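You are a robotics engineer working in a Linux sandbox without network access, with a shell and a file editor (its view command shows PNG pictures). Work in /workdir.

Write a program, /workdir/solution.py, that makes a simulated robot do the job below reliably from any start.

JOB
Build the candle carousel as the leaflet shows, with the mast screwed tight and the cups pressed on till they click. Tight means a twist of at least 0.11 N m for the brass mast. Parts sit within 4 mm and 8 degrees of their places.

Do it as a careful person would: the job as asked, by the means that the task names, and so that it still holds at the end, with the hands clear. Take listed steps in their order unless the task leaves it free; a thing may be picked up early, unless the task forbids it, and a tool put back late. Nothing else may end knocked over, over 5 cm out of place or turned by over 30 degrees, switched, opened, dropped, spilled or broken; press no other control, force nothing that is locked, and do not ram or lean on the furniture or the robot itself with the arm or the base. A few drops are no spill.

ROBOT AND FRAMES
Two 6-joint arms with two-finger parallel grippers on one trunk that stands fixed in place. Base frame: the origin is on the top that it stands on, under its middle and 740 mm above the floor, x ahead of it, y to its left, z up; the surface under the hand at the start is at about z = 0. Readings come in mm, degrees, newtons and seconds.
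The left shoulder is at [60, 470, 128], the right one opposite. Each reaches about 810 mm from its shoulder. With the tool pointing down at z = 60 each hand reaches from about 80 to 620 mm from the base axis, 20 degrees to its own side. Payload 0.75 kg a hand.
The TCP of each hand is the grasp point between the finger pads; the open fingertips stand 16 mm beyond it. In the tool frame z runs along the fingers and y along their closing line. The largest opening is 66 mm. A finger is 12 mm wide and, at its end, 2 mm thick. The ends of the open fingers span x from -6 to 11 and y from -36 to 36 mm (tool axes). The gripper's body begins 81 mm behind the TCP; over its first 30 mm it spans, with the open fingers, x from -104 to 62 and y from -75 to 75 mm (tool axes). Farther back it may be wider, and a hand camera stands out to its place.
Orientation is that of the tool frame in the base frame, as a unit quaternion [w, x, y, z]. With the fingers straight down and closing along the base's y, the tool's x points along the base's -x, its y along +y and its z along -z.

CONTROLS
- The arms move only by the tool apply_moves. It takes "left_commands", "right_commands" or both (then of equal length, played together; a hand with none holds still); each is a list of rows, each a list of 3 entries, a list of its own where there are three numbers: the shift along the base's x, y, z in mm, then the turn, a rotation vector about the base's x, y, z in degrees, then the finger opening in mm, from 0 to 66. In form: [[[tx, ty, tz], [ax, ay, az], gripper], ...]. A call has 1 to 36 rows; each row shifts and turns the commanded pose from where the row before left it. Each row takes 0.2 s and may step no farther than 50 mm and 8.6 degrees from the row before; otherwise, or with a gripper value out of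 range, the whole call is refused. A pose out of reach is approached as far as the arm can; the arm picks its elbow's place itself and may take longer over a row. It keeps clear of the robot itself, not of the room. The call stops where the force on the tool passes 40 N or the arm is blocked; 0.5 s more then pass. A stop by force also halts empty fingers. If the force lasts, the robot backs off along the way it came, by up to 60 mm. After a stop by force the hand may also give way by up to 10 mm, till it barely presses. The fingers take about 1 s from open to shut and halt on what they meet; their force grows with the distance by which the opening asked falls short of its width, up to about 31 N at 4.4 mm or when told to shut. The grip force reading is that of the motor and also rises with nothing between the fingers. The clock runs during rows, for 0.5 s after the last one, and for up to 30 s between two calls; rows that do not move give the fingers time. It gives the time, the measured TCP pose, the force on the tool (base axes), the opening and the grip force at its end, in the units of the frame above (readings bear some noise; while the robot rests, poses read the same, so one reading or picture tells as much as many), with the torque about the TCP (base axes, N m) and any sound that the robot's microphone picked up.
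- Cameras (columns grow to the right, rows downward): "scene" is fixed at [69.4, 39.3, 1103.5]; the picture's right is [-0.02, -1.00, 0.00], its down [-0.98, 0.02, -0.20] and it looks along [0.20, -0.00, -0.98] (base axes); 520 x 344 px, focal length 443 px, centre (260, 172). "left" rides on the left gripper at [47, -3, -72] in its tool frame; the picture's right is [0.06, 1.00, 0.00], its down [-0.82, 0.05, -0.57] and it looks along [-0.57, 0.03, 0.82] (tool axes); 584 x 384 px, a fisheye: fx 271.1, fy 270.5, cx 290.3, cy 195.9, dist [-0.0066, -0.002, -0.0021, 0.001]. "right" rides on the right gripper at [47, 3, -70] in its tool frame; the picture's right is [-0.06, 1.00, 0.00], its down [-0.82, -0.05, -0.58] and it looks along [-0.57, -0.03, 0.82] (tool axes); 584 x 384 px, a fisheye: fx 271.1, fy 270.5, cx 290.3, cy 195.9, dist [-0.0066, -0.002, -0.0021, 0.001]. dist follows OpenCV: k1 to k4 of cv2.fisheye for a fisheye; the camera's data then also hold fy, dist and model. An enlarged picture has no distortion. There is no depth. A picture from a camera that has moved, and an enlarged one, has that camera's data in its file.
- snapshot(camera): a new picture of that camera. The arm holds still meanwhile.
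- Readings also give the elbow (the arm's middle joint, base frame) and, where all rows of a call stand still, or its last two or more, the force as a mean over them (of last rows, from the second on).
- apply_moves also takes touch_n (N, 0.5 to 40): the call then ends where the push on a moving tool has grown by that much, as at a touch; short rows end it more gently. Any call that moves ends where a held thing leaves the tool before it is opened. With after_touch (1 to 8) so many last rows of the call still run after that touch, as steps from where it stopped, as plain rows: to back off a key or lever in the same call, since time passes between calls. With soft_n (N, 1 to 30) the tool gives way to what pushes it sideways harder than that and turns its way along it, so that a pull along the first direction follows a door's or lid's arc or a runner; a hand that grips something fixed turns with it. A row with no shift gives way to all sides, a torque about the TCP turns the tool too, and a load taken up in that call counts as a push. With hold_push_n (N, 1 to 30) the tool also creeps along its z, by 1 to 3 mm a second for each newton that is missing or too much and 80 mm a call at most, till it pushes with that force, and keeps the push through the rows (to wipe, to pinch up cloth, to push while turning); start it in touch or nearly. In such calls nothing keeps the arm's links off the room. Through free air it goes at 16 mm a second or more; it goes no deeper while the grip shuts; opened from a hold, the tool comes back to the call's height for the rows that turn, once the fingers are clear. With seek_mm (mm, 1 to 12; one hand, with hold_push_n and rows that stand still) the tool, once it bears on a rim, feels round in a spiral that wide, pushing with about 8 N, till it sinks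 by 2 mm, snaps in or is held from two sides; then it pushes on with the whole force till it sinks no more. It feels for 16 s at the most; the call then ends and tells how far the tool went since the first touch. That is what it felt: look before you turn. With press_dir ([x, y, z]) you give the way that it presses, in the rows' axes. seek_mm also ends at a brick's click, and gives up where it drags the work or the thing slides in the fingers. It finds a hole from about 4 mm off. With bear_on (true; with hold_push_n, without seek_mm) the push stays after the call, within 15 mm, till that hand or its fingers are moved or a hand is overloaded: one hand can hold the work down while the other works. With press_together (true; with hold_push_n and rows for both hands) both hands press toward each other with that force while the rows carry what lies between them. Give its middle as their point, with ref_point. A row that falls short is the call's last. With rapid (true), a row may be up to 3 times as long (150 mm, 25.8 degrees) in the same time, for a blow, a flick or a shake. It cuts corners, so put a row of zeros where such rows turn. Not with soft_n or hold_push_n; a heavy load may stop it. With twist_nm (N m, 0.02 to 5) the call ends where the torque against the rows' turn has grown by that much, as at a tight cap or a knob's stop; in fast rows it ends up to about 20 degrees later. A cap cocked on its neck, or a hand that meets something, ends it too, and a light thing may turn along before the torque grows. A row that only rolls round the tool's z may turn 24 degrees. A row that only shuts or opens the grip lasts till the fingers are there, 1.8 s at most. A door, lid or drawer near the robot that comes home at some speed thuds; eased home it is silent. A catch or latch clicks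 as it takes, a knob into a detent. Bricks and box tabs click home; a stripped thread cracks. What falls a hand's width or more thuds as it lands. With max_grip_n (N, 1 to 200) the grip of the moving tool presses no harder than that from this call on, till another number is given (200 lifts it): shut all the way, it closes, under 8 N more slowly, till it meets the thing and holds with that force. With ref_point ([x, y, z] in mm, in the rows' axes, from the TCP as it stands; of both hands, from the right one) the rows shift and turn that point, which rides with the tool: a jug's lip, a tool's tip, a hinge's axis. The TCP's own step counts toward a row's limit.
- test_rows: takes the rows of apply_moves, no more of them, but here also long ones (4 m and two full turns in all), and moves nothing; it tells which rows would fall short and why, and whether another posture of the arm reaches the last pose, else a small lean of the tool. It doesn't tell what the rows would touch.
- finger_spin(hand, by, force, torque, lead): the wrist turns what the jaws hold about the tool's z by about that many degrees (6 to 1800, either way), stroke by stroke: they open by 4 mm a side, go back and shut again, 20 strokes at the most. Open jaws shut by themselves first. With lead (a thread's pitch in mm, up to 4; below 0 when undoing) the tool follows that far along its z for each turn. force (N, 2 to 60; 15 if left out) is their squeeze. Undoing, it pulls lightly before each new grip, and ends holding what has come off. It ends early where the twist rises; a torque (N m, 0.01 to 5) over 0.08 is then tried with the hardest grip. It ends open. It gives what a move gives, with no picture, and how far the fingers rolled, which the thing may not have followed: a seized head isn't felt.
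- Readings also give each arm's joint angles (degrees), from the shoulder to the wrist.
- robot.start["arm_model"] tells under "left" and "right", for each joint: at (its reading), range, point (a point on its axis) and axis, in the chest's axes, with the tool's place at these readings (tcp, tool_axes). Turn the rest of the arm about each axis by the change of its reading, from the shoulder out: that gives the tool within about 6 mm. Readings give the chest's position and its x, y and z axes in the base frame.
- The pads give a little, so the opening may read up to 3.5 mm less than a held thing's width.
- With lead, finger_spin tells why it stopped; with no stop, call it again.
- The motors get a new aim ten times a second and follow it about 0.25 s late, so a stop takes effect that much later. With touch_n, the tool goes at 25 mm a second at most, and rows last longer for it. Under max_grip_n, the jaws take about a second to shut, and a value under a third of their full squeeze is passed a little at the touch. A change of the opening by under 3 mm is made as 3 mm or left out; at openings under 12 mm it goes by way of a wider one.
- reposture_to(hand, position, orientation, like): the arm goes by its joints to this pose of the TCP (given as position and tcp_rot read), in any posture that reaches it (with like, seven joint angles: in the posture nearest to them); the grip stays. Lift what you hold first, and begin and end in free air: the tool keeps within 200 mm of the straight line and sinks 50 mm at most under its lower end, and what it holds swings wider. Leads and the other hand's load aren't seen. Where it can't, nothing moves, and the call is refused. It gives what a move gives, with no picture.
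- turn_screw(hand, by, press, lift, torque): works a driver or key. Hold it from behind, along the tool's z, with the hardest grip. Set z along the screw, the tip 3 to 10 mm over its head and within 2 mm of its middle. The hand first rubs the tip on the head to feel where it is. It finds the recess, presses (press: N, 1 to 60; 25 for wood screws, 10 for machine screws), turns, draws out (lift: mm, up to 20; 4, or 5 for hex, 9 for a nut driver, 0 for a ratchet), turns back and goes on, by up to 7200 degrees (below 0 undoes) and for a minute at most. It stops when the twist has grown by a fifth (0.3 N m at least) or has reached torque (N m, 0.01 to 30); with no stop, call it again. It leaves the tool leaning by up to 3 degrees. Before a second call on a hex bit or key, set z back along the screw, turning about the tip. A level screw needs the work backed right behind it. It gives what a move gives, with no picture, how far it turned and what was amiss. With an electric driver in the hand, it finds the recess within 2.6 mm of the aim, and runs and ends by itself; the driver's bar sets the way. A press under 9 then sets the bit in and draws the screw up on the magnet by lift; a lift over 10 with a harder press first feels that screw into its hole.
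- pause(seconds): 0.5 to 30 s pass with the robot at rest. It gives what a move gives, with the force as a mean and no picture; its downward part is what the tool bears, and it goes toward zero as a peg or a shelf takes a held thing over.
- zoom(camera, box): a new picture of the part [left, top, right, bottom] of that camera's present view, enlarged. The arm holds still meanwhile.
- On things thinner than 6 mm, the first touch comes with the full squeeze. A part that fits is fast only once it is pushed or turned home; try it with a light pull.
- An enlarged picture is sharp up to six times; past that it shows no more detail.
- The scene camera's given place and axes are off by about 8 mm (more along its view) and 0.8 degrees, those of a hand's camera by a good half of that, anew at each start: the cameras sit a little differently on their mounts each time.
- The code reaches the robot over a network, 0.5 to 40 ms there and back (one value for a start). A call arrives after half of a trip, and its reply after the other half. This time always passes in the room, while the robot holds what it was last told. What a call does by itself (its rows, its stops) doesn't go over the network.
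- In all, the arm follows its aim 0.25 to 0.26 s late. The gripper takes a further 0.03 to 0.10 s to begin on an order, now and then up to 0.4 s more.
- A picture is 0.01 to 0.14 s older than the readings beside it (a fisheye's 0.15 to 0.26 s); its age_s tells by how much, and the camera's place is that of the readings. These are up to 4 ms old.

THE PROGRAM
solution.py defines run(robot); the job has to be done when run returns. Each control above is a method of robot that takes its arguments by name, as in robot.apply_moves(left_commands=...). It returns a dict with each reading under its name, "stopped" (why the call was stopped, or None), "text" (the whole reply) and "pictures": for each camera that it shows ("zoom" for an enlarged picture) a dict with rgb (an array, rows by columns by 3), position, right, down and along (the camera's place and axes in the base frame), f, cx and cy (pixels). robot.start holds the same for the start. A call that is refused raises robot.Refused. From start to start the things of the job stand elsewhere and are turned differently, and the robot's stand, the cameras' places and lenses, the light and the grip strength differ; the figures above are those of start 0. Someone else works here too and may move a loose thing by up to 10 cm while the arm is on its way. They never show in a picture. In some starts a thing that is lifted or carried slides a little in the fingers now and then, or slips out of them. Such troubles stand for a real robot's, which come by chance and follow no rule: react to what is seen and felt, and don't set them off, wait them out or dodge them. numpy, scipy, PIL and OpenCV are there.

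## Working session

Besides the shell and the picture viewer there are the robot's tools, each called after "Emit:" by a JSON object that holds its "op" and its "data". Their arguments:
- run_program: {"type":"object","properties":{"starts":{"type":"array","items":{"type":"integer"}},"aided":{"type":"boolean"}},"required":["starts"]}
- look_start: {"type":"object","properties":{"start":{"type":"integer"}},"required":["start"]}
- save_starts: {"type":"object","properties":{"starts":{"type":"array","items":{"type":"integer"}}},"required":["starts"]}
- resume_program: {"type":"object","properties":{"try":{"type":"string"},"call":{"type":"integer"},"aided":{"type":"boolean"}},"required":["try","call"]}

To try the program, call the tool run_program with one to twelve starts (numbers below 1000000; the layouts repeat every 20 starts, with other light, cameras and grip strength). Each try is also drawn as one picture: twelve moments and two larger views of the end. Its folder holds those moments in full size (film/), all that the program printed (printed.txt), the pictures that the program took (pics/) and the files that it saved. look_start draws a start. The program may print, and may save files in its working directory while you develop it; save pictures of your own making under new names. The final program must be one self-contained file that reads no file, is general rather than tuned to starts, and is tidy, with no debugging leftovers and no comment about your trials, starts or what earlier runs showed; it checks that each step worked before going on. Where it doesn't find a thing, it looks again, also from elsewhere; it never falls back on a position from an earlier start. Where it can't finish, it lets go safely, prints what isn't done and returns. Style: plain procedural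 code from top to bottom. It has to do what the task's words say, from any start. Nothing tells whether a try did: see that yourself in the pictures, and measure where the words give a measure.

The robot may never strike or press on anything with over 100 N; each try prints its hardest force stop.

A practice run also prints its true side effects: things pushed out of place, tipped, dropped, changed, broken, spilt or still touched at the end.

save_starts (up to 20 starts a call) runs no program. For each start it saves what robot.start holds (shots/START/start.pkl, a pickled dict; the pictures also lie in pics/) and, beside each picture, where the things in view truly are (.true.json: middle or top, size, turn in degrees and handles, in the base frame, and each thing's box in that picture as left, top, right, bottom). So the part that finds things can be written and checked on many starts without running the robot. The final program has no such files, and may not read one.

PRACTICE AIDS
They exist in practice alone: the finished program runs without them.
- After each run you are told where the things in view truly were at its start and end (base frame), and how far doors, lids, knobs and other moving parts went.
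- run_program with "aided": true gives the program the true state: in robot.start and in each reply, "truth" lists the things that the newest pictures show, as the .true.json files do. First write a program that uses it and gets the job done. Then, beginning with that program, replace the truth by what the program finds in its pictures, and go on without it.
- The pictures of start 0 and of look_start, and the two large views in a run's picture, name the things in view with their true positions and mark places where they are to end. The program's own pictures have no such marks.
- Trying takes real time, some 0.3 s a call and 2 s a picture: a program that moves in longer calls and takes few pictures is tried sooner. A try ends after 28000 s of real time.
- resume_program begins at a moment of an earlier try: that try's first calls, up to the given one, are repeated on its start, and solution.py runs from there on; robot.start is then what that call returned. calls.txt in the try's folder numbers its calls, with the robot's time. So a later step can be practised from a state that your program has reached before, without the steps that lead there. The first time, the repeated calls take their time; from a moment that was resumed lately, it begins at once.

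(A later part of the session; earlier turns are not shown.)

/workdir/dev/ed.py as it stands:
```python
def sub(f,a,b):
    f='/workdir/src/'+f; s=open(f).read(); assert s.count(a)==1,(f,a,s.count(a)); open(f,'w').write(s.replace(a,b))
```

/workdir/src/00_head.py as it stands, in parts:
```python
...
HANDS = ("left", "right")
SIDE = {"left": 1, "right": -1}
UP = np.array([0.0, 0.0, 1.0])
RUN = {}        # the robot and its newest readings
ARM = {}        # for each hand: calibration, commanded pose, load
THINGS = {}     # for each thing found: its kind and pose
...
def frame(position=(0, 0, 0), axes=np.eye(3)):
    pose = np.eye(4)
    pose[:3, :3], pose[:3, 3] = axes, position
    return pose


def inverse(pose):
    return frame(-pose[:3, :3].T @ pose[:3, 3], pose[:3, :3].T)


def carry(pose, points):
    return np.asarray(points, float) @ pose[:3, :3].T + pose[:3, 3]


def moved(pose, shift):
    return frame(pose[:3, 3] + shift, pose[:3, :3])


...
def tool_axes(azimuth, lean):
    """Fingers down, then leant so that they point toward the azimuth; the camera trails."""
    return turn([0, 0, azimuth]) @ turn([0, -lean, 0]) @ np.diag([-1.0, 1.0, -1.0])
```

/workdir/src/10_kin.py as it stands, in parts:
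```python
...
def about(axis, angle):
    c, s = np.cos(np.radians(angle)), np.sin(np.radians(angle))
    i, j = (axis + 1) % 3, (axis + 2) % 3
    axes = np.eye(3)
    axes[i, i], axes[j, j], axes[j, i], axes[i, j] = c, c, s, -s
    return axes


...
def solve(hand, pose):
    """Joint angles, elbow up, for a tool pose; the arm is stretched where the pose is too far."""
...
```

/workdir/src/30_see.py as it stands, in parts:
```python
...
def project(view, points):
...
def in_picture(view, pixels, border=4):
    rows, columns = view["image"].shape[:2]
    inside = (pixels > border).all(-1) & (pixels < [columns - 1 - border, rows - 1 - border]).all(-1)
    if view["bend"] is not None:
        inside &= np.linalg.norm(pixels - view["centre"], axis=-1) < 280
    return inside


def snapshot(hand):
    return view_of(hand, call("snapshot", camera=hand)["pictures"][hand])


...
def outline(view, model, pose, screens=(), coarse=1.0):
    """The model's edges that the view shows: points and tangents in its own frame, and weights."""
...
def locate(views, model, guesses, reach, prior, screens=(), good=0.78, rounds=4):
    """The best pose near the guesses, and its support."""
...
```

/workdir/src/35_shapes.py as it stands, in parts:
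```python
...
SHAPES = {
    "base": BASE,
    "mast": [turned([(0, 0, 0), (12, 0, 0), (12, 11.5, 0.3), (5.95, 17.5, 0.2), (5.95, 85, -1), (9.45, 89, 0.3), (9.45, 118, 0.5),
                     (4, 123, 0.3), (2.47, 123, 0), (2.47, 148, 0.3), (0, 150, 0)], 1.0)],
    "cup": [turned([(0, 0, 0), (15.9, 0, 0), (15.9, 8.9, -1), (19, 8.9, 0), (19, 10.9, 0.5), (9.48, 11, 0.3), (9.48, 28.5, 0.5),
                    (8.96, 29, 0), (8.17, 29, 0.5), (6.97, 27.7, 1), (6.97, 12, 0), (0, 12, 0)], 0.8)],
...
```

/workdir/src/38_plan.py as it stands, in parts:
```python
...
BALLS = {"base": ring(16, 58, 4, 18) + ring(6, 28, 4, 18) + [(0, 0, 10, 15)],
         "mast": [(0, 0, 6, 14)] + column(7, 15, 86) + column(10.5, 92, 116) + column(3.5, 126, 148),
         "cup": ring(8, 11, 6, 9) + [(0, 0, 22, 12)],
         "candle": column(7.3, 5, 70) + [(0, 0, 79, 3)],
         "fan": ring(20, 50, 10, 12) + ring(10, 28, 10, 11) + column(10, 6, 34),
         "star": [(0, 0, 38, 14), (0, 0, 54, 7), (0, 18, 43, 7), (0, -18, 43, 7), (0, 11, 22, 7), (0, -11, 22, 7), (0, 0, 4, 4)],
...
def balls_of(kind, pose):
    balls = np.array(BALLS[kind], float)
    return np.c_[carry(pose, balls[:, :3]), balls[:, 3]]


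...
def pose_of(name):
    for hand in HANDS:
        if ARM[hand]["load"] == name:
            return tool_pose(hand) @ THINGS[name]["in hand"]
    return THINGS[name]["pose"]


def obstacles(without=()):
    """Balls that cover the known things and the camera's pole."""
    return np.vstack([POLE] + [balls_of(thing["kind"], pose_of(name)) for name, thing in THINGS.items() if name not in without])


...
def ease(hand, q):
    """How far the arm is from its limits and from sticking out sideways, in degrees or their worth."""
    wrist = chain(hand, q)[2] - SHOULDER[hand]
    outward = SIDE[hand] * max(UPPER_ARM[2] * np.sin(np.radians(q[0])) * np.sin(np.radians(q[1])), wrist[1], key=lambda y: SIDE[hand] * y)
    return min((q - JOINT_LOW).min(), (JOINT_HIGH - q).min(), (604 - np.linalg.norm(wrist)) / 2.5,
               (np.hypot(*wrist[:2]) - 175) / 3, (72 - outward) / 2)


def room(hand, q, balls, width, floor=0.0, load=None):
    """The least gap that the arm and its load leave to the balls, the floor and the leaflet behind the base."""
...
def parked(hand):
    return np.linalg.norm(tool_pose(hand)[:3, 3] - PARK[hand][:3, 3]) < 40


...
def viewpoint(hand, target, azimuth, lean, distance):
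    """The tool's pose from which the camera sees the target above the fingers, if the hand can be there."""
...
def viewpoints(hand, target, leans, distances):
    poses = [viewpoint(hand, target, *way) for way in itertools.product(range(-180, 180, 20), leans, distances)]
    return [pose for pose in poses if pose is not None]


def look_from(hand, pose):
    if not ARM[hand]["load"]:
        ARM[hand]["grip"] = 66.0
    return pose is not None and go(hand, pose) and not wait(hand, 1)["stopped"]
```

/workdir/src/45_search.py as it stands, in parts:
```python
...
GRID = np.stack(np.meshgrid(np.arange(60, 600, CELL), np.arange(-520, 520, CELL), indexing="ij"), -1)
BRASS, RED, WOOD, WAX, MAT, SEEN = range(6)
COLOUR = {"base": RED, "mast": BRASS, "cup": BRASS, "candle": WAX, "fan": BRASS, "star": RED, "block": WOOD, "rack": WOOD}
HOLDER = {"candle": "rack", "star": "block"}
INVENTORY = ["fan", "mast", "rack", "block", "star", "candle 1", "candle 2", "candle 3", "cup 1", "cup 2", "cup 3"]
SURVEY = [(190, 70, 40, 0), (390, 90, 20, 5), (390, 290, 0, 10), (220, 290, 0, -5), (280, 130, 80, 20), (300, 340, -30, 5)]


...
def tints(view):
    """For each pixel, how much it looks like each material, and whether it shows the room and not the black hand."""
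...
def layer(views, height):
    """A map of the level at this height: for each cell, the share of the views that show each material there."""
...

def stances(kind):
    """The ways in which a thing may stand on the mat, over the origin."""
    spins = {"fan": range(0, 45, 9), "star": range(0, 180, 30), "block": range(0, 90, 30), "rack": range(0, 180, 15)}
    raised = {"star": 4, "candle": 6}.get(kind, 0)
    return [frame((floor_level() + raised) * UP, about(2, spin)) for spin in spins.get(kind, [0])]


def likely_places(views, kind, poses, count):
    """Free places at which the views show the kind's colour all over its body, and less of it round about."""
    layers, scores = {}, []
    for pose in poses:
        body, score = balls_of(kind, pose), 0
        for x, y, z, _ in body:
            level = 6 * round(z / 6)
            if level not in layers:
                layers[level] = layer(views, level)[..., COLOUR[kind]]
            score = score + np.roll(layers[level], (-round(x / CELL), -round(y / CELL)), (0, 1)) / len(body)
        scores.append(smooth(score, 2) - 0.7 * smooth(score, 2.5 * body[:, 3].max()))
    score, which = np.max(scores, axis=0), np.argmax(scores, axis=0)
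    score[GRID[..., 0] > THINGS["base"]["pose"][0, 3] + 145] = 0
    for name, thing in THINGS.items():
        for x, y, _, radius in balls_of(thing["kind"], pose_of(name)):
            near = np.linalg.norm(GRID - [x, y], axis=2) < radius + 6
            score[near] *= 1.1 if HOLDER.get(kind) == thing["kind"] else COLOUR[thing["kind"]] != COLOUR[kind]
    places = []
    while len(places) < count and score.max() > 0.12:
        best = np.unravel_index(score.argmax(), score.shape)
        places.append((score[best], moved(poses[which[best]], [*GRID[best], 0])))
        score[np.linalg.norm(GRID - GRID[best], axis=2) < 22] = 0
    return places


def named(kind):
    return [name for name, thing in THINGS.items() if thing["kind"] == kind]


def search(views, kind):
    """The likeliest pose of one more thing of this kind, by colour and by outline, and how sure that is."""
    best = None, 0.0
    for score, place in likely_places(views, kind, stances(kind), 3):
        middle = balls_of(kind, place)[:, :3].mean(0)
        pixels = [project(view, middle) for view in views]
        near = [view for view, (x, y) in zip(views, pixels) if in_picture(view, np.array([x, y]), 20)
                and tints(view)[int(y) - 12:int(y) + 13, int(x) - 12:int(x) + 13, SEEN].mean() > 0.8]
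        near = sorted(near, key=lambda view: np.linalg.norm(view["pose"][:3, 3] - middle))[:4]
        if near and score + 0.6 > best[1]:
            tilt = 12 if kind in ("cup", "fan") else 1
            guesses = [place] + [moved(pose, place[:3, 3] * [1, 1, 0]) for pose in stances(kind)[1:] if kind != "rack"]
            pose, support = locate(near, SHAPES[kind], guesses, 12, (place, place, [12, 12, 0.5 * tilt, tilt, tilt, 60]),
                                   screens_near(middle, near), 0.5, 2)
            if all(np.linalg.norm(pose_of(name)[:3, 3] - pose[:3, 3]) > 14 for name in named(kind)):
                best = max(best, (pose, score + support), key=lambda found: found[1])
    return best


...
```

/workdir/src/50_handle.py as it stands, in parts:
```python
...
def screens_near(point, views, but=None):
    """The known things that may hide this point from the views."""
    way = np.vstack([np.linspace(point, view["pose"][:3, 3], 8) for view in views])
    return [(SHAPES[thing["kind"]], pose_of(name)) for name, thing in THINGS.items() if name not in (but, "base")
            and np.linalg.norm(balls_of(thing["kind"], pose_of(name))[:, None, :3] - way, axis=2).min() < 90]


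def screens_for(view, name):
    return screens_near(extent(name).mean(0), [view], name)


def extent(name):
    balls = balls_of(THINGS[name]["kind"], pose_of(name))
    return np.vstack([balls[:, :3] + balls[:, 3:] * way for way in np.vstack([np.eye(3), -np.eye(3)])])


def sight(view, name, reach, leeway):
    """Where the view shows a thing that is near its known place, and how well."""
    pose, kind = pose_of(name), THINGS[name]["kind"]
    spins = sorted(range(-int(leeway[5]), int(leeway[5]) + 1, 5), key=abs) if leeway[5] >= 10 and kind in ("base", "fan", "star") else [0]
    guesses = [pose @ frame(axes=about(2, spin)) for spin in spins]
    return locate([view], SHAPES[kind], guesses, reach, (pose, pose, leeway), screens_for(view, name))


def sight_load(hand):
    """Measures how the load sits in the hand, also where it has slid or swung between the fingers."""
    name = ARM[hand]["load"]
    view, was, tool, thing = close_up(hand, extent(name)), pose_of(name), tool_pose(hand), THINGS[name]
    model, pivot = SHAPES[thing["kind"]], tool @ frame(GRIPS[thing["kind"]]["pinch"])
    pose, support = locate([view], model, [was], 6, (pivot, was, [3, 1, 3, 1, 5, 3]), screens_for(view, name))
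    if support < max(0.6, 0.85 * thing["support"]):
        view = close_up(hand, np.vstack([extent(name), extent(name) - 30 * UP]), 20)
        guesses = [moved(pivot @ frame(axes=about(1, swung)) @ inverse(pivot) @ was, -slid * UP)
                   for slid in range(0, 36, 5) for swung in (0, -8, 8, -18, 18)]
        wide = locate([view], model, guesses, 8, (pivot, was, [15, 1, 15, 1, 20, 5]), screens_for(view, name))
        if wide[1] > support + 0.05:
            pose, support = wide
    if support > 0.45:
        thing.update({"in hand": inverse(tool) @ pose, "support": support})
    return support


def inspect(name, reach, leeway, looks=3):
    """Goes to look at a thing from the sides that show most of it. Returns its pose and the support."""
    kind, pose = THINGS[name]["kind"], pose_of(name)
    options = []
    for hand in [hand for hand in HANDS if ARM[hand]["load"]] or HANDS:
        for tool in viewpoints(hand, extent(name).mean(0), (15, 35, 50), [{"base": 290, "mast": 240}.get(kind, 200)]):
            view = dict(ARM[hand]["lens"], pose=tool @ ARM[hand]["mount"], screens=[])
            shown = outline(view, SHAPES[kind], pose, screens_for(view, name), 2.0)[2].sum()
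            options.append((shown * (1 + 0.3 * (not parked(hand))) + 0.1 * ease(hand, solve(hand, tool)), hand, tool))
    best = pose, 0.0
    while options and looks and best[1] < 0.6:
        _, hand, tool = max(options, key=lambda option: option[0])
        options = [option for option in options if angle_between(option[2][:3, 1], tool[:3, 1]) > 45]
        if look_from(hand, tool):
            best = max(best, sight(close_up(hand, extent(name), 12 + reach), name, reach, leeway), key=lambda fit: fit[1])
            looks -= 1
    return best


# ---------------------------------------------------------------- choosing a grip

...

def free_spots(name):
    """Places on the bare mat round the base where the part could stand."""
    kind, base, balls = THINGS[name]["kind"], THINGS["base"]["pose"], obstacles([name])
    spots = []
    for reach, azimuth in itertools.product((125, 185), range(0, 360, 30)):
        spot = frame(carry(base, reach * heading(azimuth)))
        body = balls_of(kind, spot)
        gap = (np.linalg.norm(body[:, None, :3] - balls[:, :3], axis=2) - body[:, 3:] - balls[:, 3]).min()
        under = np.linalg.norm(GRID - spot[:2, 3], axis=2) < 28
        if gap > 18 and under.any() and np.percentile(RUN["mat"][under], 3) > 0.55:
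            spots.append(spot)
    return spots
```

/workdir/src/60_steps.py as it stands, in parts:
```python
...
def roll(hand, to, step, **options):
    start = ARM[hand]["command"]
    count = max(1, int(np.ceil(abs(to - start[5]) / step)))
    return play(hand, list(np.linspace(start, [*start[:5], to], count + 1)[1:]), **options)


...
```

```bash
cd /workdir; for d in runs/034_start*; do grep -A4 -H "> find_again" $d/log.txt | sed 's/  */ /g' | cut -c1-190 | head -12; done | head -50; grep -h "EXP drop" runs/034_start*/log.txt | cut -c1-200 | head -30
```

```text
runs/034_start0/log.txt: 630 > find_again (candle 1)
runs/034_start0/log.txt- 630 > inspect (candle 1 25 (20 20 8 12 12 30) 2)
runs/034_start0/log.txt- 633 sight #182 candle 1 0.70 d[25.5 21.2 13.4] tilt 2.6 at [ 399. -256.8 160.2] [425, -240, 53] y-90 t0 z15
runs/034_start0/log.txt- 633 < inspect ([ 399. -256.8 160.2 1.6 2.7 -122.6] 0.70)
runs/034_start0/log.txt- 633 < find_again None
--
runs/034_start0/log.txt: 635 > find_again (candle 1)
runs/034_start0/log.txt- 635 > inspect (candle 1 25 (20 20 8 12 12 30) 2)
runs/034_start0/log.txt- 638 sight #183 candle 1 0.95 d[48.5 -8.9 5.2] tilt 0.9 at [ 422. -286.9 14.4] [425, -290, 53] y-77 t0 z15
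runs/034_start0/log.txt- 638 < inspect ([ 422. -286.9 14.4 0.3 0.8 -0.4] 0.95)
runs/034_start0/log.txt- 638 < find_again None
--
runs/034_start1/log.txt: 726 > find_again (candle 3)
runs/034_start1/log.txt- 726 > inspect (candle 3 25 (20 20 8 12 12 30) 2)
runs/034_start1/log.txt- 729 sight #215 candle 3 0.30 d[-4. 12.2 8.8] tilt 14.6 at [ 399.6 -292.9 160.7] [425, -290, 53] y-90 t0 z15
runs/034_start1/log.txt- 732 sight #216 candle 3 0.30 d[-3.1 -7.3 -4.6] tilt 25.7 at [ 372.8 -211.5 97.9] [425, -190, 53] y-90 t0 z15
runs/034_start1/log.txt- 732 < inspect ([ 372.8 -211.5 97.9 -24.1 -11.2 48.2] 0.30)
runs/034_start12/log.txt: 606 > find_again (candle 1)
runs/034_start12/log.txt- 606 > inspect (candle 1 25 (20 20 8 12 12 30) 2)
runs/034_start12/log.txt- 609 sight #177 candle 1 0.53 d[13.1 -3.1 13.3] tilt 11.3 at [ 351.4 -237. 228.3] [375, -240, 53] y-90 t0 z15
runs/034_start12/log.txt- 612 sight #178 candle 1 0.19 d[-9.5 -6.7 0.7] tilt 7.0 at [ 332.5 -184.2 212. ] [376, -190, 53] y-92 t0 z15
runs/034_start12/log.txt- 612 < inspect ([ 351.4 -237. 228.3 12.6 4.3 110.8] 0.53)
runs/034_start15/log.txt: 129 > find_again (mast)
runs/034_start15/log.txt- 129 > inspect (mast 25 (20 20 8 12 12 30) 2)
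runs/034_start15/log.txt- 132 sight #39 mast 0.22 d[ 1.5 -4.3 6. ] tilt 2.8 at [ 127. -144.2 14.1] [245, 145, 84] y-90 t0 z9
runs/034_start15/log.txt- 135 sight #40 mast 0.31 d[-7.8 -5. -5.2] tilt 10.8 at [ 117.7 -144.9 2.9] [245, 145, 84] y-90 t0 z9
runs/034_start15/log.txt- 135 < inspect ([ 117.7 -144.9 2.9 6.2 8.9 1.1] 0.31)
runs/034_start16/log.txt: 563 > find_again (candle 2)
runs/034_start16/log.txt- 563 > inspect (candle 2 25 (20 20 8 12 12 30) 2)
runs/034_start16/log.txt- 567 sight #172 candle 2 0.54 d[ 3.9 -14.5 -12.2] tilt 38.1 at [ 401.1 -322.3 100.3] [375, -240, 53] y-101 t0 z15
runs/034_start16/log.txt- 570 sight #173 candle 2 0.26 d[ 9.8 -12.7 6.9] tilt 16.8 at [ 446.1 -240.1 158.6] [375, -240, 53] y-101 t0 z15
runs/034_start16/log.txt- 570 < inspect ([ 401.1 -322.3 100.3 38.1 -5.1 23.6] 0.54)
runs/034_start17/log.txt: 570 > find_again (candle 1)
runs/034_start17/log.txt- 570 > inspect (candle 1 25 (20 20 8 12 12 30) 2)
runs/034_start17/log.txt- 573 sight #160 candle 1 0.28 d[-5.9 6.1 3.8] tilt 12.2 at [352.5 246.5 131.5] [296, 314, 15] y-156 t90 z7
runs/034_start17/log.txt- 576 sight #161 candle 1 0.52 d[18.1 0.9 22.4] tilt 15.8 at [275. 170.6 143.3] [296, 314, 15] y-156 t90 z7
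runs/034_start17/log.txt- 576 < inspect ([275. 170.6 143.3 11.6 -10.8 -17.8] 0.52)
runs/034_start18/log.txt: 611 > find_again (candle 2)
runs/034_start18/log.txt- 611 > inspect (candle 2 25 (20 20 8 12 12 30) 2)
runs/034_start18/log.txt- 614 sight #179 candle 2 0.44 d[-1. 35.6 2.9] tilt 19.3 at [ 362.5 -153.7 134.8] [425, -140, 53] y-90 t0 z15
runs/034_start18/log.txt- 617 sight #180 candle 2 0.57 d[-14.1 -4.5 -12.9] tilt 17.1 at [ 405.1 -270.9 120.2] [425, -190, 53] y-96 t0 z15
runs/034_start18/log.txt- 617 < inspect ([ 405.1 -270.9 120.2 16.2 -5.7 20. ] 0.57)
runs/034_start19/log.txt: 644 > find_again (candle 2)
runs/034_start19/log.txt- 644 > inspect (candle 2 25 (20 20 8 12 12 30) 2)
runs/034_start19/log.txt- 647 sight #177 candle 2 0.51 d[-13.7 18.6 -0.6] tilt 11.3 at [ 397.5 -190.7 148.8] [425, -190, 53] y-90 t0 z15
runs/034_start19/log.txt- 650 sight #178 candle 2 0.42 d[ -9.9 -19.7 -13.2] tilt 31.6 at [ 424.8 -295. 119.9] [425, -240, 53] y-66 t0 z15
runs/034_start19/log.txt- 650 < inspect ([ 397.5 -190.7 148.8 9.1 -13.8 -164.8] 0.51)
runs/034_start3/log.txt: 575 > find_again (candle 3)
runs/034_start3/log.txt- 575 > inspect (candle 3 25 (20 20 8 12 12 30) 2)
runs/034_start3/log.txt- 578 sight #177 candle 3 0.63 d[ -1.4 -14.1 -6.6] tilt 10.1 at [ 402.6 -287.7 145.8] [425, -240, 53] y-94 t0 z15
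  95 EXP drop star [270.4 134.4 141.1] [([273.0, 132.0, 39.0], 0)]
 117 EXP drop fan [309.   83.8 165.3] [([320.0, 97.0, 38.0], 3)]
 169 EXP drop mast [256.1 114.1  53.7] [([186.0, 75.0, 20.0], 91)]
 191 EXP drop candle 2 [ 324.8 -140.   249.3] [([375.0, -140.0, 53.0], 0), ([375.0, -190.0, 53.0], 0), ([333.0, -182.0, 15.0], 90)]
 212 EXP drop candle 1 [297.5 -39.9 150.2] [([375.0, -140.0, 53.0], 0), ([298.0, -39.0, 61.0], 0), ([333.0, -182.0, 15.0], 90)]
 230 EXP drop candle 3 [ 363.5 -124.6   62.7] [([364.0, -127.0, 73.0], 0), ([298.0, -40.0, 61.0], 0), ([333.0, -182.0, 15.0], 90)]
 250 EXP drop cup 1 [ 307.8 -199.8   59.1] [([362.0, 154.0, 24.0], 0), ([309.0, -200.0, 24.0], 0), ([118.0, -141.0, 15.0], 1)]
 269 EXP drop cup 3 [221.3  -4.2  81.7] [([362.0, 154.0, 24.0], 0), ([309.0, -200.0, 24.0], 0), ([115.0, -13.0, 15.0], 0)]
 290 EXP drop cup 2 [328.5 112.7 137.9] [([273.0, 202.0, 24.0], 0), ([309.0, -200.0, 24.0], 0), ([115.0, -13.0, 15.0], 0)]
 290 EXP dropped all
 672 EXP drop cup 3 [404.5 181.  292.9] [([452.0, -295.0, 24.0], 0), ([403.0, 181.0, 24.0], 0), ([350.0, -107.0, 24.0], 0)]
```

```bash
cd /workdir; grep -h "FAILED" runs/0{28,29,30,31,33}_start*/log.txt | wc -l; grep -H "FAILED" runs/0{28,29,30,31,33}_start*/log.txt | sed 's/  */ /g' | head; for k in fan mast rack block star candle cup; do echo -n "$k: "; grep -h " search $k " runs/0{30,31,33,34}_start*/log.txt | sed 's/.*\] \([0-9.]*\)).*/\1/' | grep -E '^[0-9.]+$' | sort -n | awk '{a[NR]=$1} END{for(i=1;i<=10;i++) printf "%s ",a[i]; print "... med",a[int(NR/2)],"n",NR}'; done; cat dev/ed.py
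```

```text
1
runs/029_start9/log.txt: 204 travel FAILED right [278.8 53.9 89.4 0.1 139.9 -0.5]
fan: 0.84 0.98 0.98 0.98 0.99 1.00 1.00 1.04 1.04 1.04 ... med 1.06 n 41
mast: 1.18 1.19 1.24 1.26 1.29 1.32 1.33 1.34 1.35 1.35 ... med 1.38 n 40
rack: 1.15 1.19 1.19 1.24 1.25 1.26 1.28 1.28 1.29 1.29 ... med 1.33 n 38
block: 1.12 1.13 1.20 1.21 1.22 1.24 1.25 1.25 1.27 1.27 ... med 1.36 n 38
star: 0.73 0.84 1.03 2.20 2.21 2.22 2.23 2.24 2.28 2.30 ... med 2.43 n 41
candle: 1.46 1.51 1.52 1.53 1.53 1.54 1.54 1.54 1.55 1.55 ... med 1.67 n 114
cup: 1.25 1.25 1.25 1.27 1.27 1.28 1.31 1.31 1.32 1.33 ... med 1.46 n 115
def sub(f,a,b):
    f='/workdir/src/'+f; s=open(f).read(); assert s.count(a)==1,(f,a,s.count(a)); open(f,'w').write(s.replace(a,b))grep: runs/028_start*/log.txt: No such file or directory
grep: runs/028_start*/log.txt: No such file or directory
```

```bash
cd /workdir; grep -H " search star " runs/0{30,31,33,34}_start*/log.txt | sed 's/  */ /g' | grep -E '\] (0|1)\.[0-9]+\)'; grep -H " search fan " runs/0{30,31,33,34}_start*/log.txt | sed 's/  */ /g' | grep -E '\] 0\.[0-9]+\)'; grep -H " search mast " runs/0{30,31,33,34}_start*/log.txt | sed 's/  */ /g' | grep -E '\] 1\.[012][0-9]\)'; grep -B8 -A22 FAILED runs/029_start9/log.txt | sed 's/  */ /g' | cut -c1-170
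```

```text
runs/034_start15/log.txt: 151 search star ([231.9 126.4 13.2 -0.4 0.2 158.8] 1.03) [249, 125, 27] y-80 t75 z-2
runs/034_start3/log.txt: 624 search star ([494.2 -19.6 14.2 -0. -0.1 74.6] 0.84) [265, 135, 14] y-84 t90 z9
runs/034_start3/log.txt: 649 search star ([504.7 -46.1 14.2 0.2 0.2 93.3] 0.73) [265, 135, 14] y-84 t90 z9
runs/030_start0/log.txt: 76 search fan ([422.3 259.4 8. 0.6 0.2 36.4] 0.98) [425, 257, 29] y-99 t0 z9
runs/031_start5/log.txt: 83 search fan ([385.9 238.2 4. 1. -0.4 40.4] 0.98) [387, 232, 29] y175 t0 z9
runs/033_start23/log.txt: 74 search fan ([429.7 316.1 6.8 0.6 -0.4 2.4] 0.99) [430, 313, 29] y-178 t0 z9
runs/034_start0/log.txt: 76 search fan ([420.4 258.4 9.5 0.7 0.2 36.4] 0.98) [425, 257, 29] y-99 t0 z9
runs/034_start12/log.txt: 74 search fan ([357.1 243.9 2.4 -2.3 2.4 16.2] 0.84) [355, 245, 29] y-90 t0 z9
runs/030_start15/log.txt: 109 search mast ([241.2 145.3 9.3 -0.1 -0.1 0.1] 1.24) [245, 145, 84] y-90 t0 z9
runs/030_start8/log.txt: 77 search mast ([294.2 189.4 10.7 0.3 0. 0.7] 1.26) [295, 195, 84] y-90 t0 z9
runs/031_start8/log.txt: 77 search mast ([293.6 189.8 10.5 0.4 0.1 0.2] 1.29) [295, 195, 84] y-90 t0 z9
runs/034_start15/log.txt: 77 search mast ([ 110.9 -139.5 9.2 -0.1 -0.1 -0. ] 1.19) [245, 145, 84] y-90 t0 z9
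runs/034_start15/log.txt: 151 search mast ([240.4 145.3 9.5 -0.2 0.2 -0.2] 1.18) [245, 145, 84] y-90 t0 z9
 192 sight #46 cup 3 0.88 d[-0.6 -1.4 0.4] tilt 0.2 at [ 201.7 -274.4 9.9] [199, -276, 24] y-7 t0 z9
 198 sight #47 cup 3 0.84 d[-0.3 -0.2 0.5] tilt 0.1 at [ 201.4 -274.6 10.4] [199, -276, 24] y-7 t0 z9
 201 sight_load #48 0.82 d[-0.2 0.6 0.3] turn 0.1 tilt 0.4 open 17.8 [199, -276, 24] y-7 t0 z9
 203 sight_load #49 0.81 d[-0. 0. -0.] turn 0.1 tilt 0.2 open 17.8 [199, -276, 70] y-7 t0 z55
 203 < pick True
 203 < fetch (right 30)
 203 > insert (right base [-23.5 40.8 14.2] 30)
 204 !! apply_moves ['stopped in row 7 (right hand): the held thing left the tool; the commanded pose is now the measured one']
 204 travel FAILED right [278.8 53.9 89.4 0.1 139.9 -0.5]
 204 < insert None
 204 < mount None
 207 end: real 372 clock 314.0
```

```bash
cd /workdir; cat > dev/c2.py <<'EOF'
import glob,re,collections,numpy as np
R=collections.defaultdict(list)
for f in glob.glob('/workdir/runs/03[0134]_start*/log.txt'):
    cur=None
    for l in open(f):
        l=re.sub(r'\s+',' ',l)
        m=re.search(r'> insert \((\w+) (\w+)',l)
        if m: cur=[]; par=m[2]
        if '< insert' in l and cur is not None:
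            if len(cur)>=2: R[par].append(cur[:2])
            cur=None
        m=re.search(r' sight #\d+ .*? (\d\.\d\d) d\[',l)
        if m and cur is not None: cur.append(float(m[1]))
for k,x in R.items():
    x=np.array(x); print(k,len(x),np.sort(x[:,0])[:5],np.sort(x[:,1])[:5],np.sort(x.max(1))[:5])
EOF
python3 dev/c2.py
```

```text
base 72 [0.76 0.78 0.78 0.8  0.8 ] [0.77 0.79 0.79 0.8  0.81] [0.79 0.79 0.8  0.8  0.81]
mast 36 [0.   0.   0.   0.63 0.66] [0.   0.   0.33 0.34 0.37] [0.   0.63 0.82 0.82 0.83]
fan 226 [0.22 0.22 0.24 0.3  0.72] [0.19 0.24 0.24 0.27 0.33] [0.24 0.24 0.27 0.33 0.73]
cup 30 [0.   0.21 0.33 0.66 0.84] [0.82 0.83 0.84 0.86 0.86] [0.84 0.86 0.87 0.88 0.88]
```

```bash
cd /workdir; cat > dev/c3.py <<'EOF'
import glob,re,collections,numpy as np
for f in sorted(glob.glob('/workdir/runs/03[0134]_start*/log.txt')):
    cur=None
    for l in open(f):
        l=re.sub(r'\s+',' ',l)
        m=re.search(r'> insert \((\w+) (\w+)',l)
        if m: cur=[]; par=m[2]; what=l
        if '< insert' in l and cur is not None:
            if len(cur)>=2 and cur[1][0]<0.55: print(f.split('/')[3],what[:50],cur[:6],l[:40])
            cur=None
        m=re.search(r' sight #(\d+) .*? (\d\.\d\d) d\[',l)
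        if m and cur is not None: cur.append((float(m[2]),int(m[1])))
EOF
python3 dev/c3.py
```

```text
030_start1  463 > insert (left mast [ 0. 0. 128.] 0)  [(0.63, 122), (0.42, 124), (0.39, 126)]  492 < insert [355.4 -38.6 151.1 0. 0. 0
030_start10  470 > insert (left mast [ 0. 0. 128.] 0)  [(0.96, 122), (0.37, 124)]  481 < insert [354.7 62. 152. 0. 0. 0.8]
030_start10  628 > insert (left fan [ 0. 0. 26.] 0)  [(0.78, 172), (0.19, 174)]  640 < insert [353.6 61.8 177.6 0. 0. 0.
030_start10  667 > insert (left fan [ 0. 0. 26.] 0)  [(0.22, 185), (0.24, 187)]  679 < insert [353.6 61.8 177.6 0. 0. 0.
030_start10  707 > insert (left fan [ 0. 0. 26.] 0)  [(0.22, 198), (0.24, 200)]  718 < insert [353.6 61.8 177.6 0. 0. 0.
030_start11  450 > insert (left mast [ 0. 0. 128.] 0)  [(0.98, 116), (0.33, 118)]  467 < insert [352.5 13.9 151.3 0. 0. 0.
030_start13  503 > insert (left mast [ 0. 0. 128.] 0)  [(0.94, 132), (0.42, 134)]  514 < insert [307.8 7.8 151.2 0. 0. -0.
030_start15  477 > insert (left mast [ 0. 0. 128.] 0)  [(0.99, 125), (0.0, 127)]  488 < insert [302.3 14.3 152.1 0. 0. -0
030_start6  641 > insert (left fan [ 0. 0. 26.] 0)  [(0.24, 176), (0.27, 178)]  658 < insert [353.2 12.4 177. 0. 0. -0.
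030_start6  685 > insert (left fan [ 0. 0. 26.] 0)  [(0.3, 188), (0.33, 190)]  699 < insert [353.2 12.4 177. 0. 0. -0.
030_start8  427 > insert (left mast [ 0. 0. 128.] 0)  [(0.0, 116), (0.0, 118)]  438 < insert [353.6 54.3 154.1 0. 0. 0.
030_start9  448 > insert (left mast [ 0. 0. 128.] 0)  [(0.96, 117), (0.34, 119)]  462 < insert [307.3 14.6 152.7 0. 0. 0.
```

```bash
cd /workdir; cp -r src src_bak_035; cd dev; cat > m1.py <<'EOF'
from ed import sub
import re
s=open('/workdir/src/45_search.py').read()
s=s.replace('''HOLDER = {"candle": "rack", "star": "block"}
''','''HOLDER = {"candle": "rack", "star": "block"}
# for a part on its side: its middle's distance from the foot and height over the mat, and the turn that is easily mistaken
LYING = {"mast": (75, 10.3, 180), "candle": (38, 6.4, 180), "star": (36, 4.85, 72)}
''')
a=s.index('def stances(kind):'); b=s.index('def likely_places')
s=s[:a]+'''def lies(kind, pose):
    return kind in LYING and pose[2, 2] < 0.6


def stances(kind, lying):
    """The ways in which a thing may stand or lie on the mat, over the origin."""
    if lying:
        middle, height, _ = LYING[kind]
        return [frame((floor_level() + height) * UP, about(2, spin) @ about(1, 90)) @ frame(-middle * UP) for spin in range(0, 360, 15)]
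    spins = {"fan": range(0, 45, 9), "star": range(0, 180, 30), "block": range(0, 90, 30), "rack": range(0, 180, 15)}
    raised = {"star": 4, "candle": 6}.get(kind, 0)
    return [frame((floor_level() + raised) * UP, about(2, spin)) for spin in spins.get(kind, [0])]


'''+s[b:]
s=s.replace("places.append((score[best], moved(poses[which[best]], [*GRID[best], 0])))","places.append((score[best], np.r_[GRID[best], 0], poses[which[best]]))")
a=s.index('def search(views, kind):')
s=s[:a]+'''def search(views, kind, lying):
    """Poses at which one more thing of this kind may be, each with how sure colour and outline make that."""
    poses, found = stances(kind, lying), []
    for score, place, stance in likely_places(views, kind, poses, 3):
        pose = moved(stance, place)
        middle = balls_of(kind, pose)[:, :3].mean(0)
        pixels = [project(view, middle) for view in views]
        near = [view for view, (x, y) in zip(views, pixels) if in_picture(view, np.array([x, y]), 20)
                and tints(view)[int(y) - 12:int(y) + 13, int(x) - 12:int(x) + 13, SEEN].mean() > 0.8]
        near = sorted(near, key=lambda view: np.linalg.norm(view["pose"][:3, 3] - middle))[:4]
        if near and all(score + 0.6 > sure or sure < SURE for sure, _ in found):
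            tilt = 12 if lying or kind in ("cup", "fan") else 1
            guesses = [pose] + [moved(other, place) for other in poses if kind != "rack"]
            prior = (frame(place + floor_level() * UP), pose, [12, 12, 0.5 * tilt, tilt, tilt, 60])
            pose, support = locate(near, SHAPES[kind], guesses, 12, prior, screens_near(middle, near), 0.5, 2)
            found.append((score + support, pose))
    return found


def is_another(name, pose):
    """Whether this is the place of another known thing of the same kind."""
    return any(np.linalg.norm(pose_of(other)[:3, 3] - pose[:3, 3]) < 12 for other in named(THINGS[name]["kind"]) if other != name)


def missing():
    return [name for name in INVENTORY if name not in THINGS]


def keep_over_missing():
    """Raises the level that travelling hands stay above to the top of whatever hasn't been found."""
    RUN["floor"] = max([35.0] + [z + radius + 24 for name in missing() for _, _, z, radius in BALLS[name.split()[0]]])


def enter(name, views, fallen):
    """Enters the thing at the likeliest place that is beyond doubt or that a close look confirms."""
    kind = name.split()[0]
    found = search(views, kind, False) + (search(views, kind, True) if fallen and kind in LYING else [])
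    for sure, pose in sorted(found, key=lambda one: -one[0])[:4]:
        keep_over_missing()
        THINGS[name] = {"kind": kind, "pose": pose, "built": False}
        if sure > 0.65 and not is_another(name, pose):
            if not fallen and sure > (0.95 if kind in HOLDER.values() else SURE) or confirm(name):
                return
        del THINGS[name]


def survey(fallen):
    """Looks over the whole table with both hands and enters the missing things, which may have fallen."""
    views = []
    for attempt in range(3):
        if not set(missing()) - set(HOLDER.values()):
            break
        keep_over_missing()
        for hand in sorted(HANDS, key=parked):
            for x, y, azimuth, lean in SURVEY:
                target = [x, SIDE[hand] * y, 10]
                if look_from(hand, viewpoint(hand, target, -SIDE[hand] * (azimuth + 25 * attempt), lean, 370 - 30 * attempt)):
                    views.append(snapshot(hand))
        RUN.setdefault("mat", layer(views, floor_level())[..., MAT])
        for name in missing():
            enter(name, views, fallen or attempt > 0)
    keep_over_missing()


'''
s=s.replace('''SURVEY = [''','''SURE = 1.3  # a find that scores less gets a close look
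SURVEY = [''')
open('/workdir/src/45_search.py','w').write(s)

f='50_handle.py'
sub(f,'''    spins = sorted(range(-int(leeway[5]), int(leeway[5]) + 1, 5), key=abs) if leeway[5] >= 10 and kind in ("base", "fan", "star") else [0]
    guesses = [pose @ frame(axes=about(2, spin)) for spin in spins]
    return locate([view], SHAPES[kind], guesses, reach, (pose, pose, leeway), screens_for(view, name))
''','''    middle, _, alike = LYING[kind] if lies(kind, pose) else (0, 0, 360)
    pivot, span = frame(carry(pose, middle * UP)), leeway[5] * (leeway[5] >= 10 and (middle > 0 or kind in ("base", "fan", "star")))
    fits = []
    for flip in range(0, 360, alike if span >= 30 else 360):
        guesses = [pivot @ frame(axes=about(2, flip + spin)) @ inverse(pivot) @ pose for spin in sorted(range(-span, span + 1, 5), key=abs)]
        fits.append(locate([view], SHAPES[kind], guesses, reach, (pivot, guesses[0], leeway), screens_for(view, name)))
    return max(fits, key=lambda fit: fit[1])
''')
sub(f,'''tool @ frame(GRIPS[thing["kind"]]["pinch"])''','''tool @ frame(thing["grip"]["pinch"])''')
sub(f,'''    options = []
    for hand in [hand for hand in HANDS if ARM[hand]["load"]] or HANDS:
        for tool in viewpoints(hand, extent(name).mean(0), (15, 35, 50), [{"base": 290, "mast": 240}.get(kind, 200)]):
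            view = dict(ARM[hand]["lens"], pose=tool @ ARM[hand]["mount"], screens=[])
            shown = outline(view, SHAPES[kind], pose, screens_for(view, name), 2.0)[2].sum()
            options.append((shown * (1 + 0.3 * (not parked(hand))) + 0.1 * ease(hand, solve(hand, tool)), hand, tool))
''','''    options = []
    for distance in ({"base": 290, "mast": 240, "rack": 290}.get(kind, 200), 330, 400):
        for hand in HANDS:
            for tool in viewpoints(hand, extent(name).mean(0), (15, 35, 50), [distance]):
                view = dict(ARM[hand]["lens"], pose=tool @ ARM[hand]["mount"], screens=[])
                shown = outline(view, SHAPES[kind], pose, screens_for(view, name), 2.0)[2].sum()
                options.append((shown * (1 + 0.3 * (not parked(hand))) + 0.1 * ease(hand, solve(hand, tool)), hand, tool))
        if options:
            break
''')
s=open('/workdir/src/'+f).read()
a=s.index('# ---------------------------------------------------------------- choosing a grip'); b=s.index('def free_spots')
s=s[:a]+'''def confirm(name):
    """Tells whether a close look finds a loose thing about where it is believed to be, and notes its pose."""
    pose, support = inspect(name, 22, [20, 20, 8, 12, 12, 30], 2)
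    THINGS[name]["pose"] = pose
    return support > 0.6 and not is_another(name, pose)


# ---------------------------------------------------------------- choosing a grip

AZIMUTHS = range(-180, 180, 15)
# height: of the grip on the part; pinch: that point in the tool frame; open: the opening beforehand; lean: the one preferred;
# symmetry: the part may be turned by multiples of this at its seat
USUAL = {"force": 200, "leans": range(0, 61, 10), "azimuths": AZIMUTHS, "symmetry": 15}
SIDEWAYS = {"pinch": (2.7, 0, 12.5), "lean": 60, "leans": (-60, -50, -40, 60, 70, 80), "azimuths": (-180, 0), "symmetry": 15}
GRIPS = {"mast": dict(USUAL, height=96, pinch=(0, 0, 12), open=44, width=18.9, lean=0),
         "cup": dict(USUAL, height=21, pinch=(2.5, 0, 12), open=40, width=19.0, lean=30),
         "candle": dict(USUAL, height=56, pinch=(2, 0, 9), open=34, width=12.8, lean=25, force=20),
         "fan": dict(USUAL, height=28, pinch=(2, 0, 12), open=40, width=18.0, lean=20, symmetry=45, azimuths=[a for a in AZIMUTHS if a % 45]),
         "star": dict(USUAL, height=35, pinch=(2, 0, 10), open=32, width=9.7, lean=20, symmetry=180, azimuths=(-90, 90)),
         "lying mast": dict(SIDEWAYS, height=98, open=44, width=18.9, force=200),
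         "lying candle": dict(SIDEWAYS, height=52, open=34, width=12.8, force=20),
         "lying star": dict(SIDEWAYS, height=43.3, open=64, width=45.0, force=200)}


def style_of(name):
    kind = THINGS[name]["kind"]
    return "lying " + kind if lies(kind, pose_of(name)) else kind


def grip_pose(grip, pose, azimuth, lean):
    """The tool's pose on a part; azimuth and lean count in the part's own frame."""
    axes = tool_axes(azimuth, lean)
    return pose @ frame(grip["height"] * UP - axes @ grip["pinch"], axes)


def backed(pose, distance):
    return moved(pose, -distance * pose[:3, 2])


def floor_level():
    return THINGS["base"]["pose"][2, 3]


def grip_merit(hand, grip, pose, azimuth, lean, balls):
    """Above 0 where the hand can come to the part, hold it and raise it; the more the safer."""
    tool = grip_pose(grip, pose, azimuth, lean)
    joints = [solve(hand, at) for at in (tool, backed(tool, 45), moved(tool, 40 * UP))]
    merit = min(ease(hand, q) for q in joints)
    if merit > 0:
        merit = min(merit, *(room(hand, q, balls, grip["open"], min(floor_level(), pose[2, 3] - 4) - 8) - 3 for q in joints))
    return merit


def merits(grip, pose, without, azimuths=AZIMUTHS):
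    """The merit of every way to hold a part at this pose, by hand, lean and azimuth."""
    balls = obstacles(without)
    return np.array([[[grip_merit(hand, grip, pose, azimuth, lean, balls) if azimuth in azimuths else -99.0
                       for azimuth in AZIMUTHS] for lean in grip["leans"]] for hand in HANDS])


def best_move(grip, taking, putting, symmetry):
    """The best hold that serves at both ends: its worth, hand, lean, azimuth, and the spin of the part on the way."""
    options = []
    for spin in range(-180, 180, symmetry):
        there = np.roll(putting, -spin // AZIMUTHS.step, axis=2)
        worth = np.minimum(np.minimum(taking, there), 14) + 0.05 * (np.minimum(taking, 25) + np.minimum(there, 25))
        worth -= 0.05 * np.minimum(np.abs(np.array(grip["leans"]) - grip["lean"]), 60)[:, None] + abs(spin) / 150
        hand, lean, azimuth = np.unravel_index(worth.argmax(), worth.shape)
        options.append((worth.max(), HANDS[hand], grip["leans"][lean], AZIMUTHS[azimuth], spin))
    return max(options)


'''+s[b:]
open('/workdir/src/'+f,'w').write(s)
EOF
python3 m1.py; grep -n "GRIPS\|LEANS\|merits(\|grip_pose\|grip_merit" ../src/60_steps.py
```

```text
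5:    return bool(name) and -4 < opening(hand) - GRIPS[THINGS[name]["kind"]]["width"] < 2.5
25:        worth = [min(ease(hand, q), room(hand, q, balls, GRIPS[kind]["open"], floor_level() - 8))
31:        wait(hand, 3, GRIPS[THINGS[name]["kind"]]["open"])
40:    grip, tilt = GRIPS[thing["kind"]], 8 if thing["kind"] in ("cup", "fan") else 3
43:        return grip_pose(thing["kind"], thing["pose"], azimuth, lean)
61:            if grip_merit(hand, thing["kind"], pose, azimuth, lean, obstacles([name, *bearers(name)])) < -2:
114:    wait(hand, 3, GRIPS[thing["kind"]]["open"])
143:        putting = merits(names[0], seat, [parent])
146:        taking = {name: merits(name, pose_of(name), bearers(name)) for name in names}
147:        plan, name = max((best_move(kind, taking[name], putting, GRIPS[kind]["symmetry"]), name) for name in names)
152:                there = merits(name, place, [])
259:    goal = grip_pose("mast", mast["pose"], azimuth_of(tool_pose(hand)[:3, 1]) - 90, 0)
260:    settle(hand, goal, GRIPS["mast"]["pinch"], 0.5, 3.0, 0.6, 5)
388:        return max(grip_merit(hand, kind, seat_on(*seat), azimuth, lean, balls)
389:                   for hand in hands or HANDS for lean in LEANS for azimuth in AZIMUTHS)
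```

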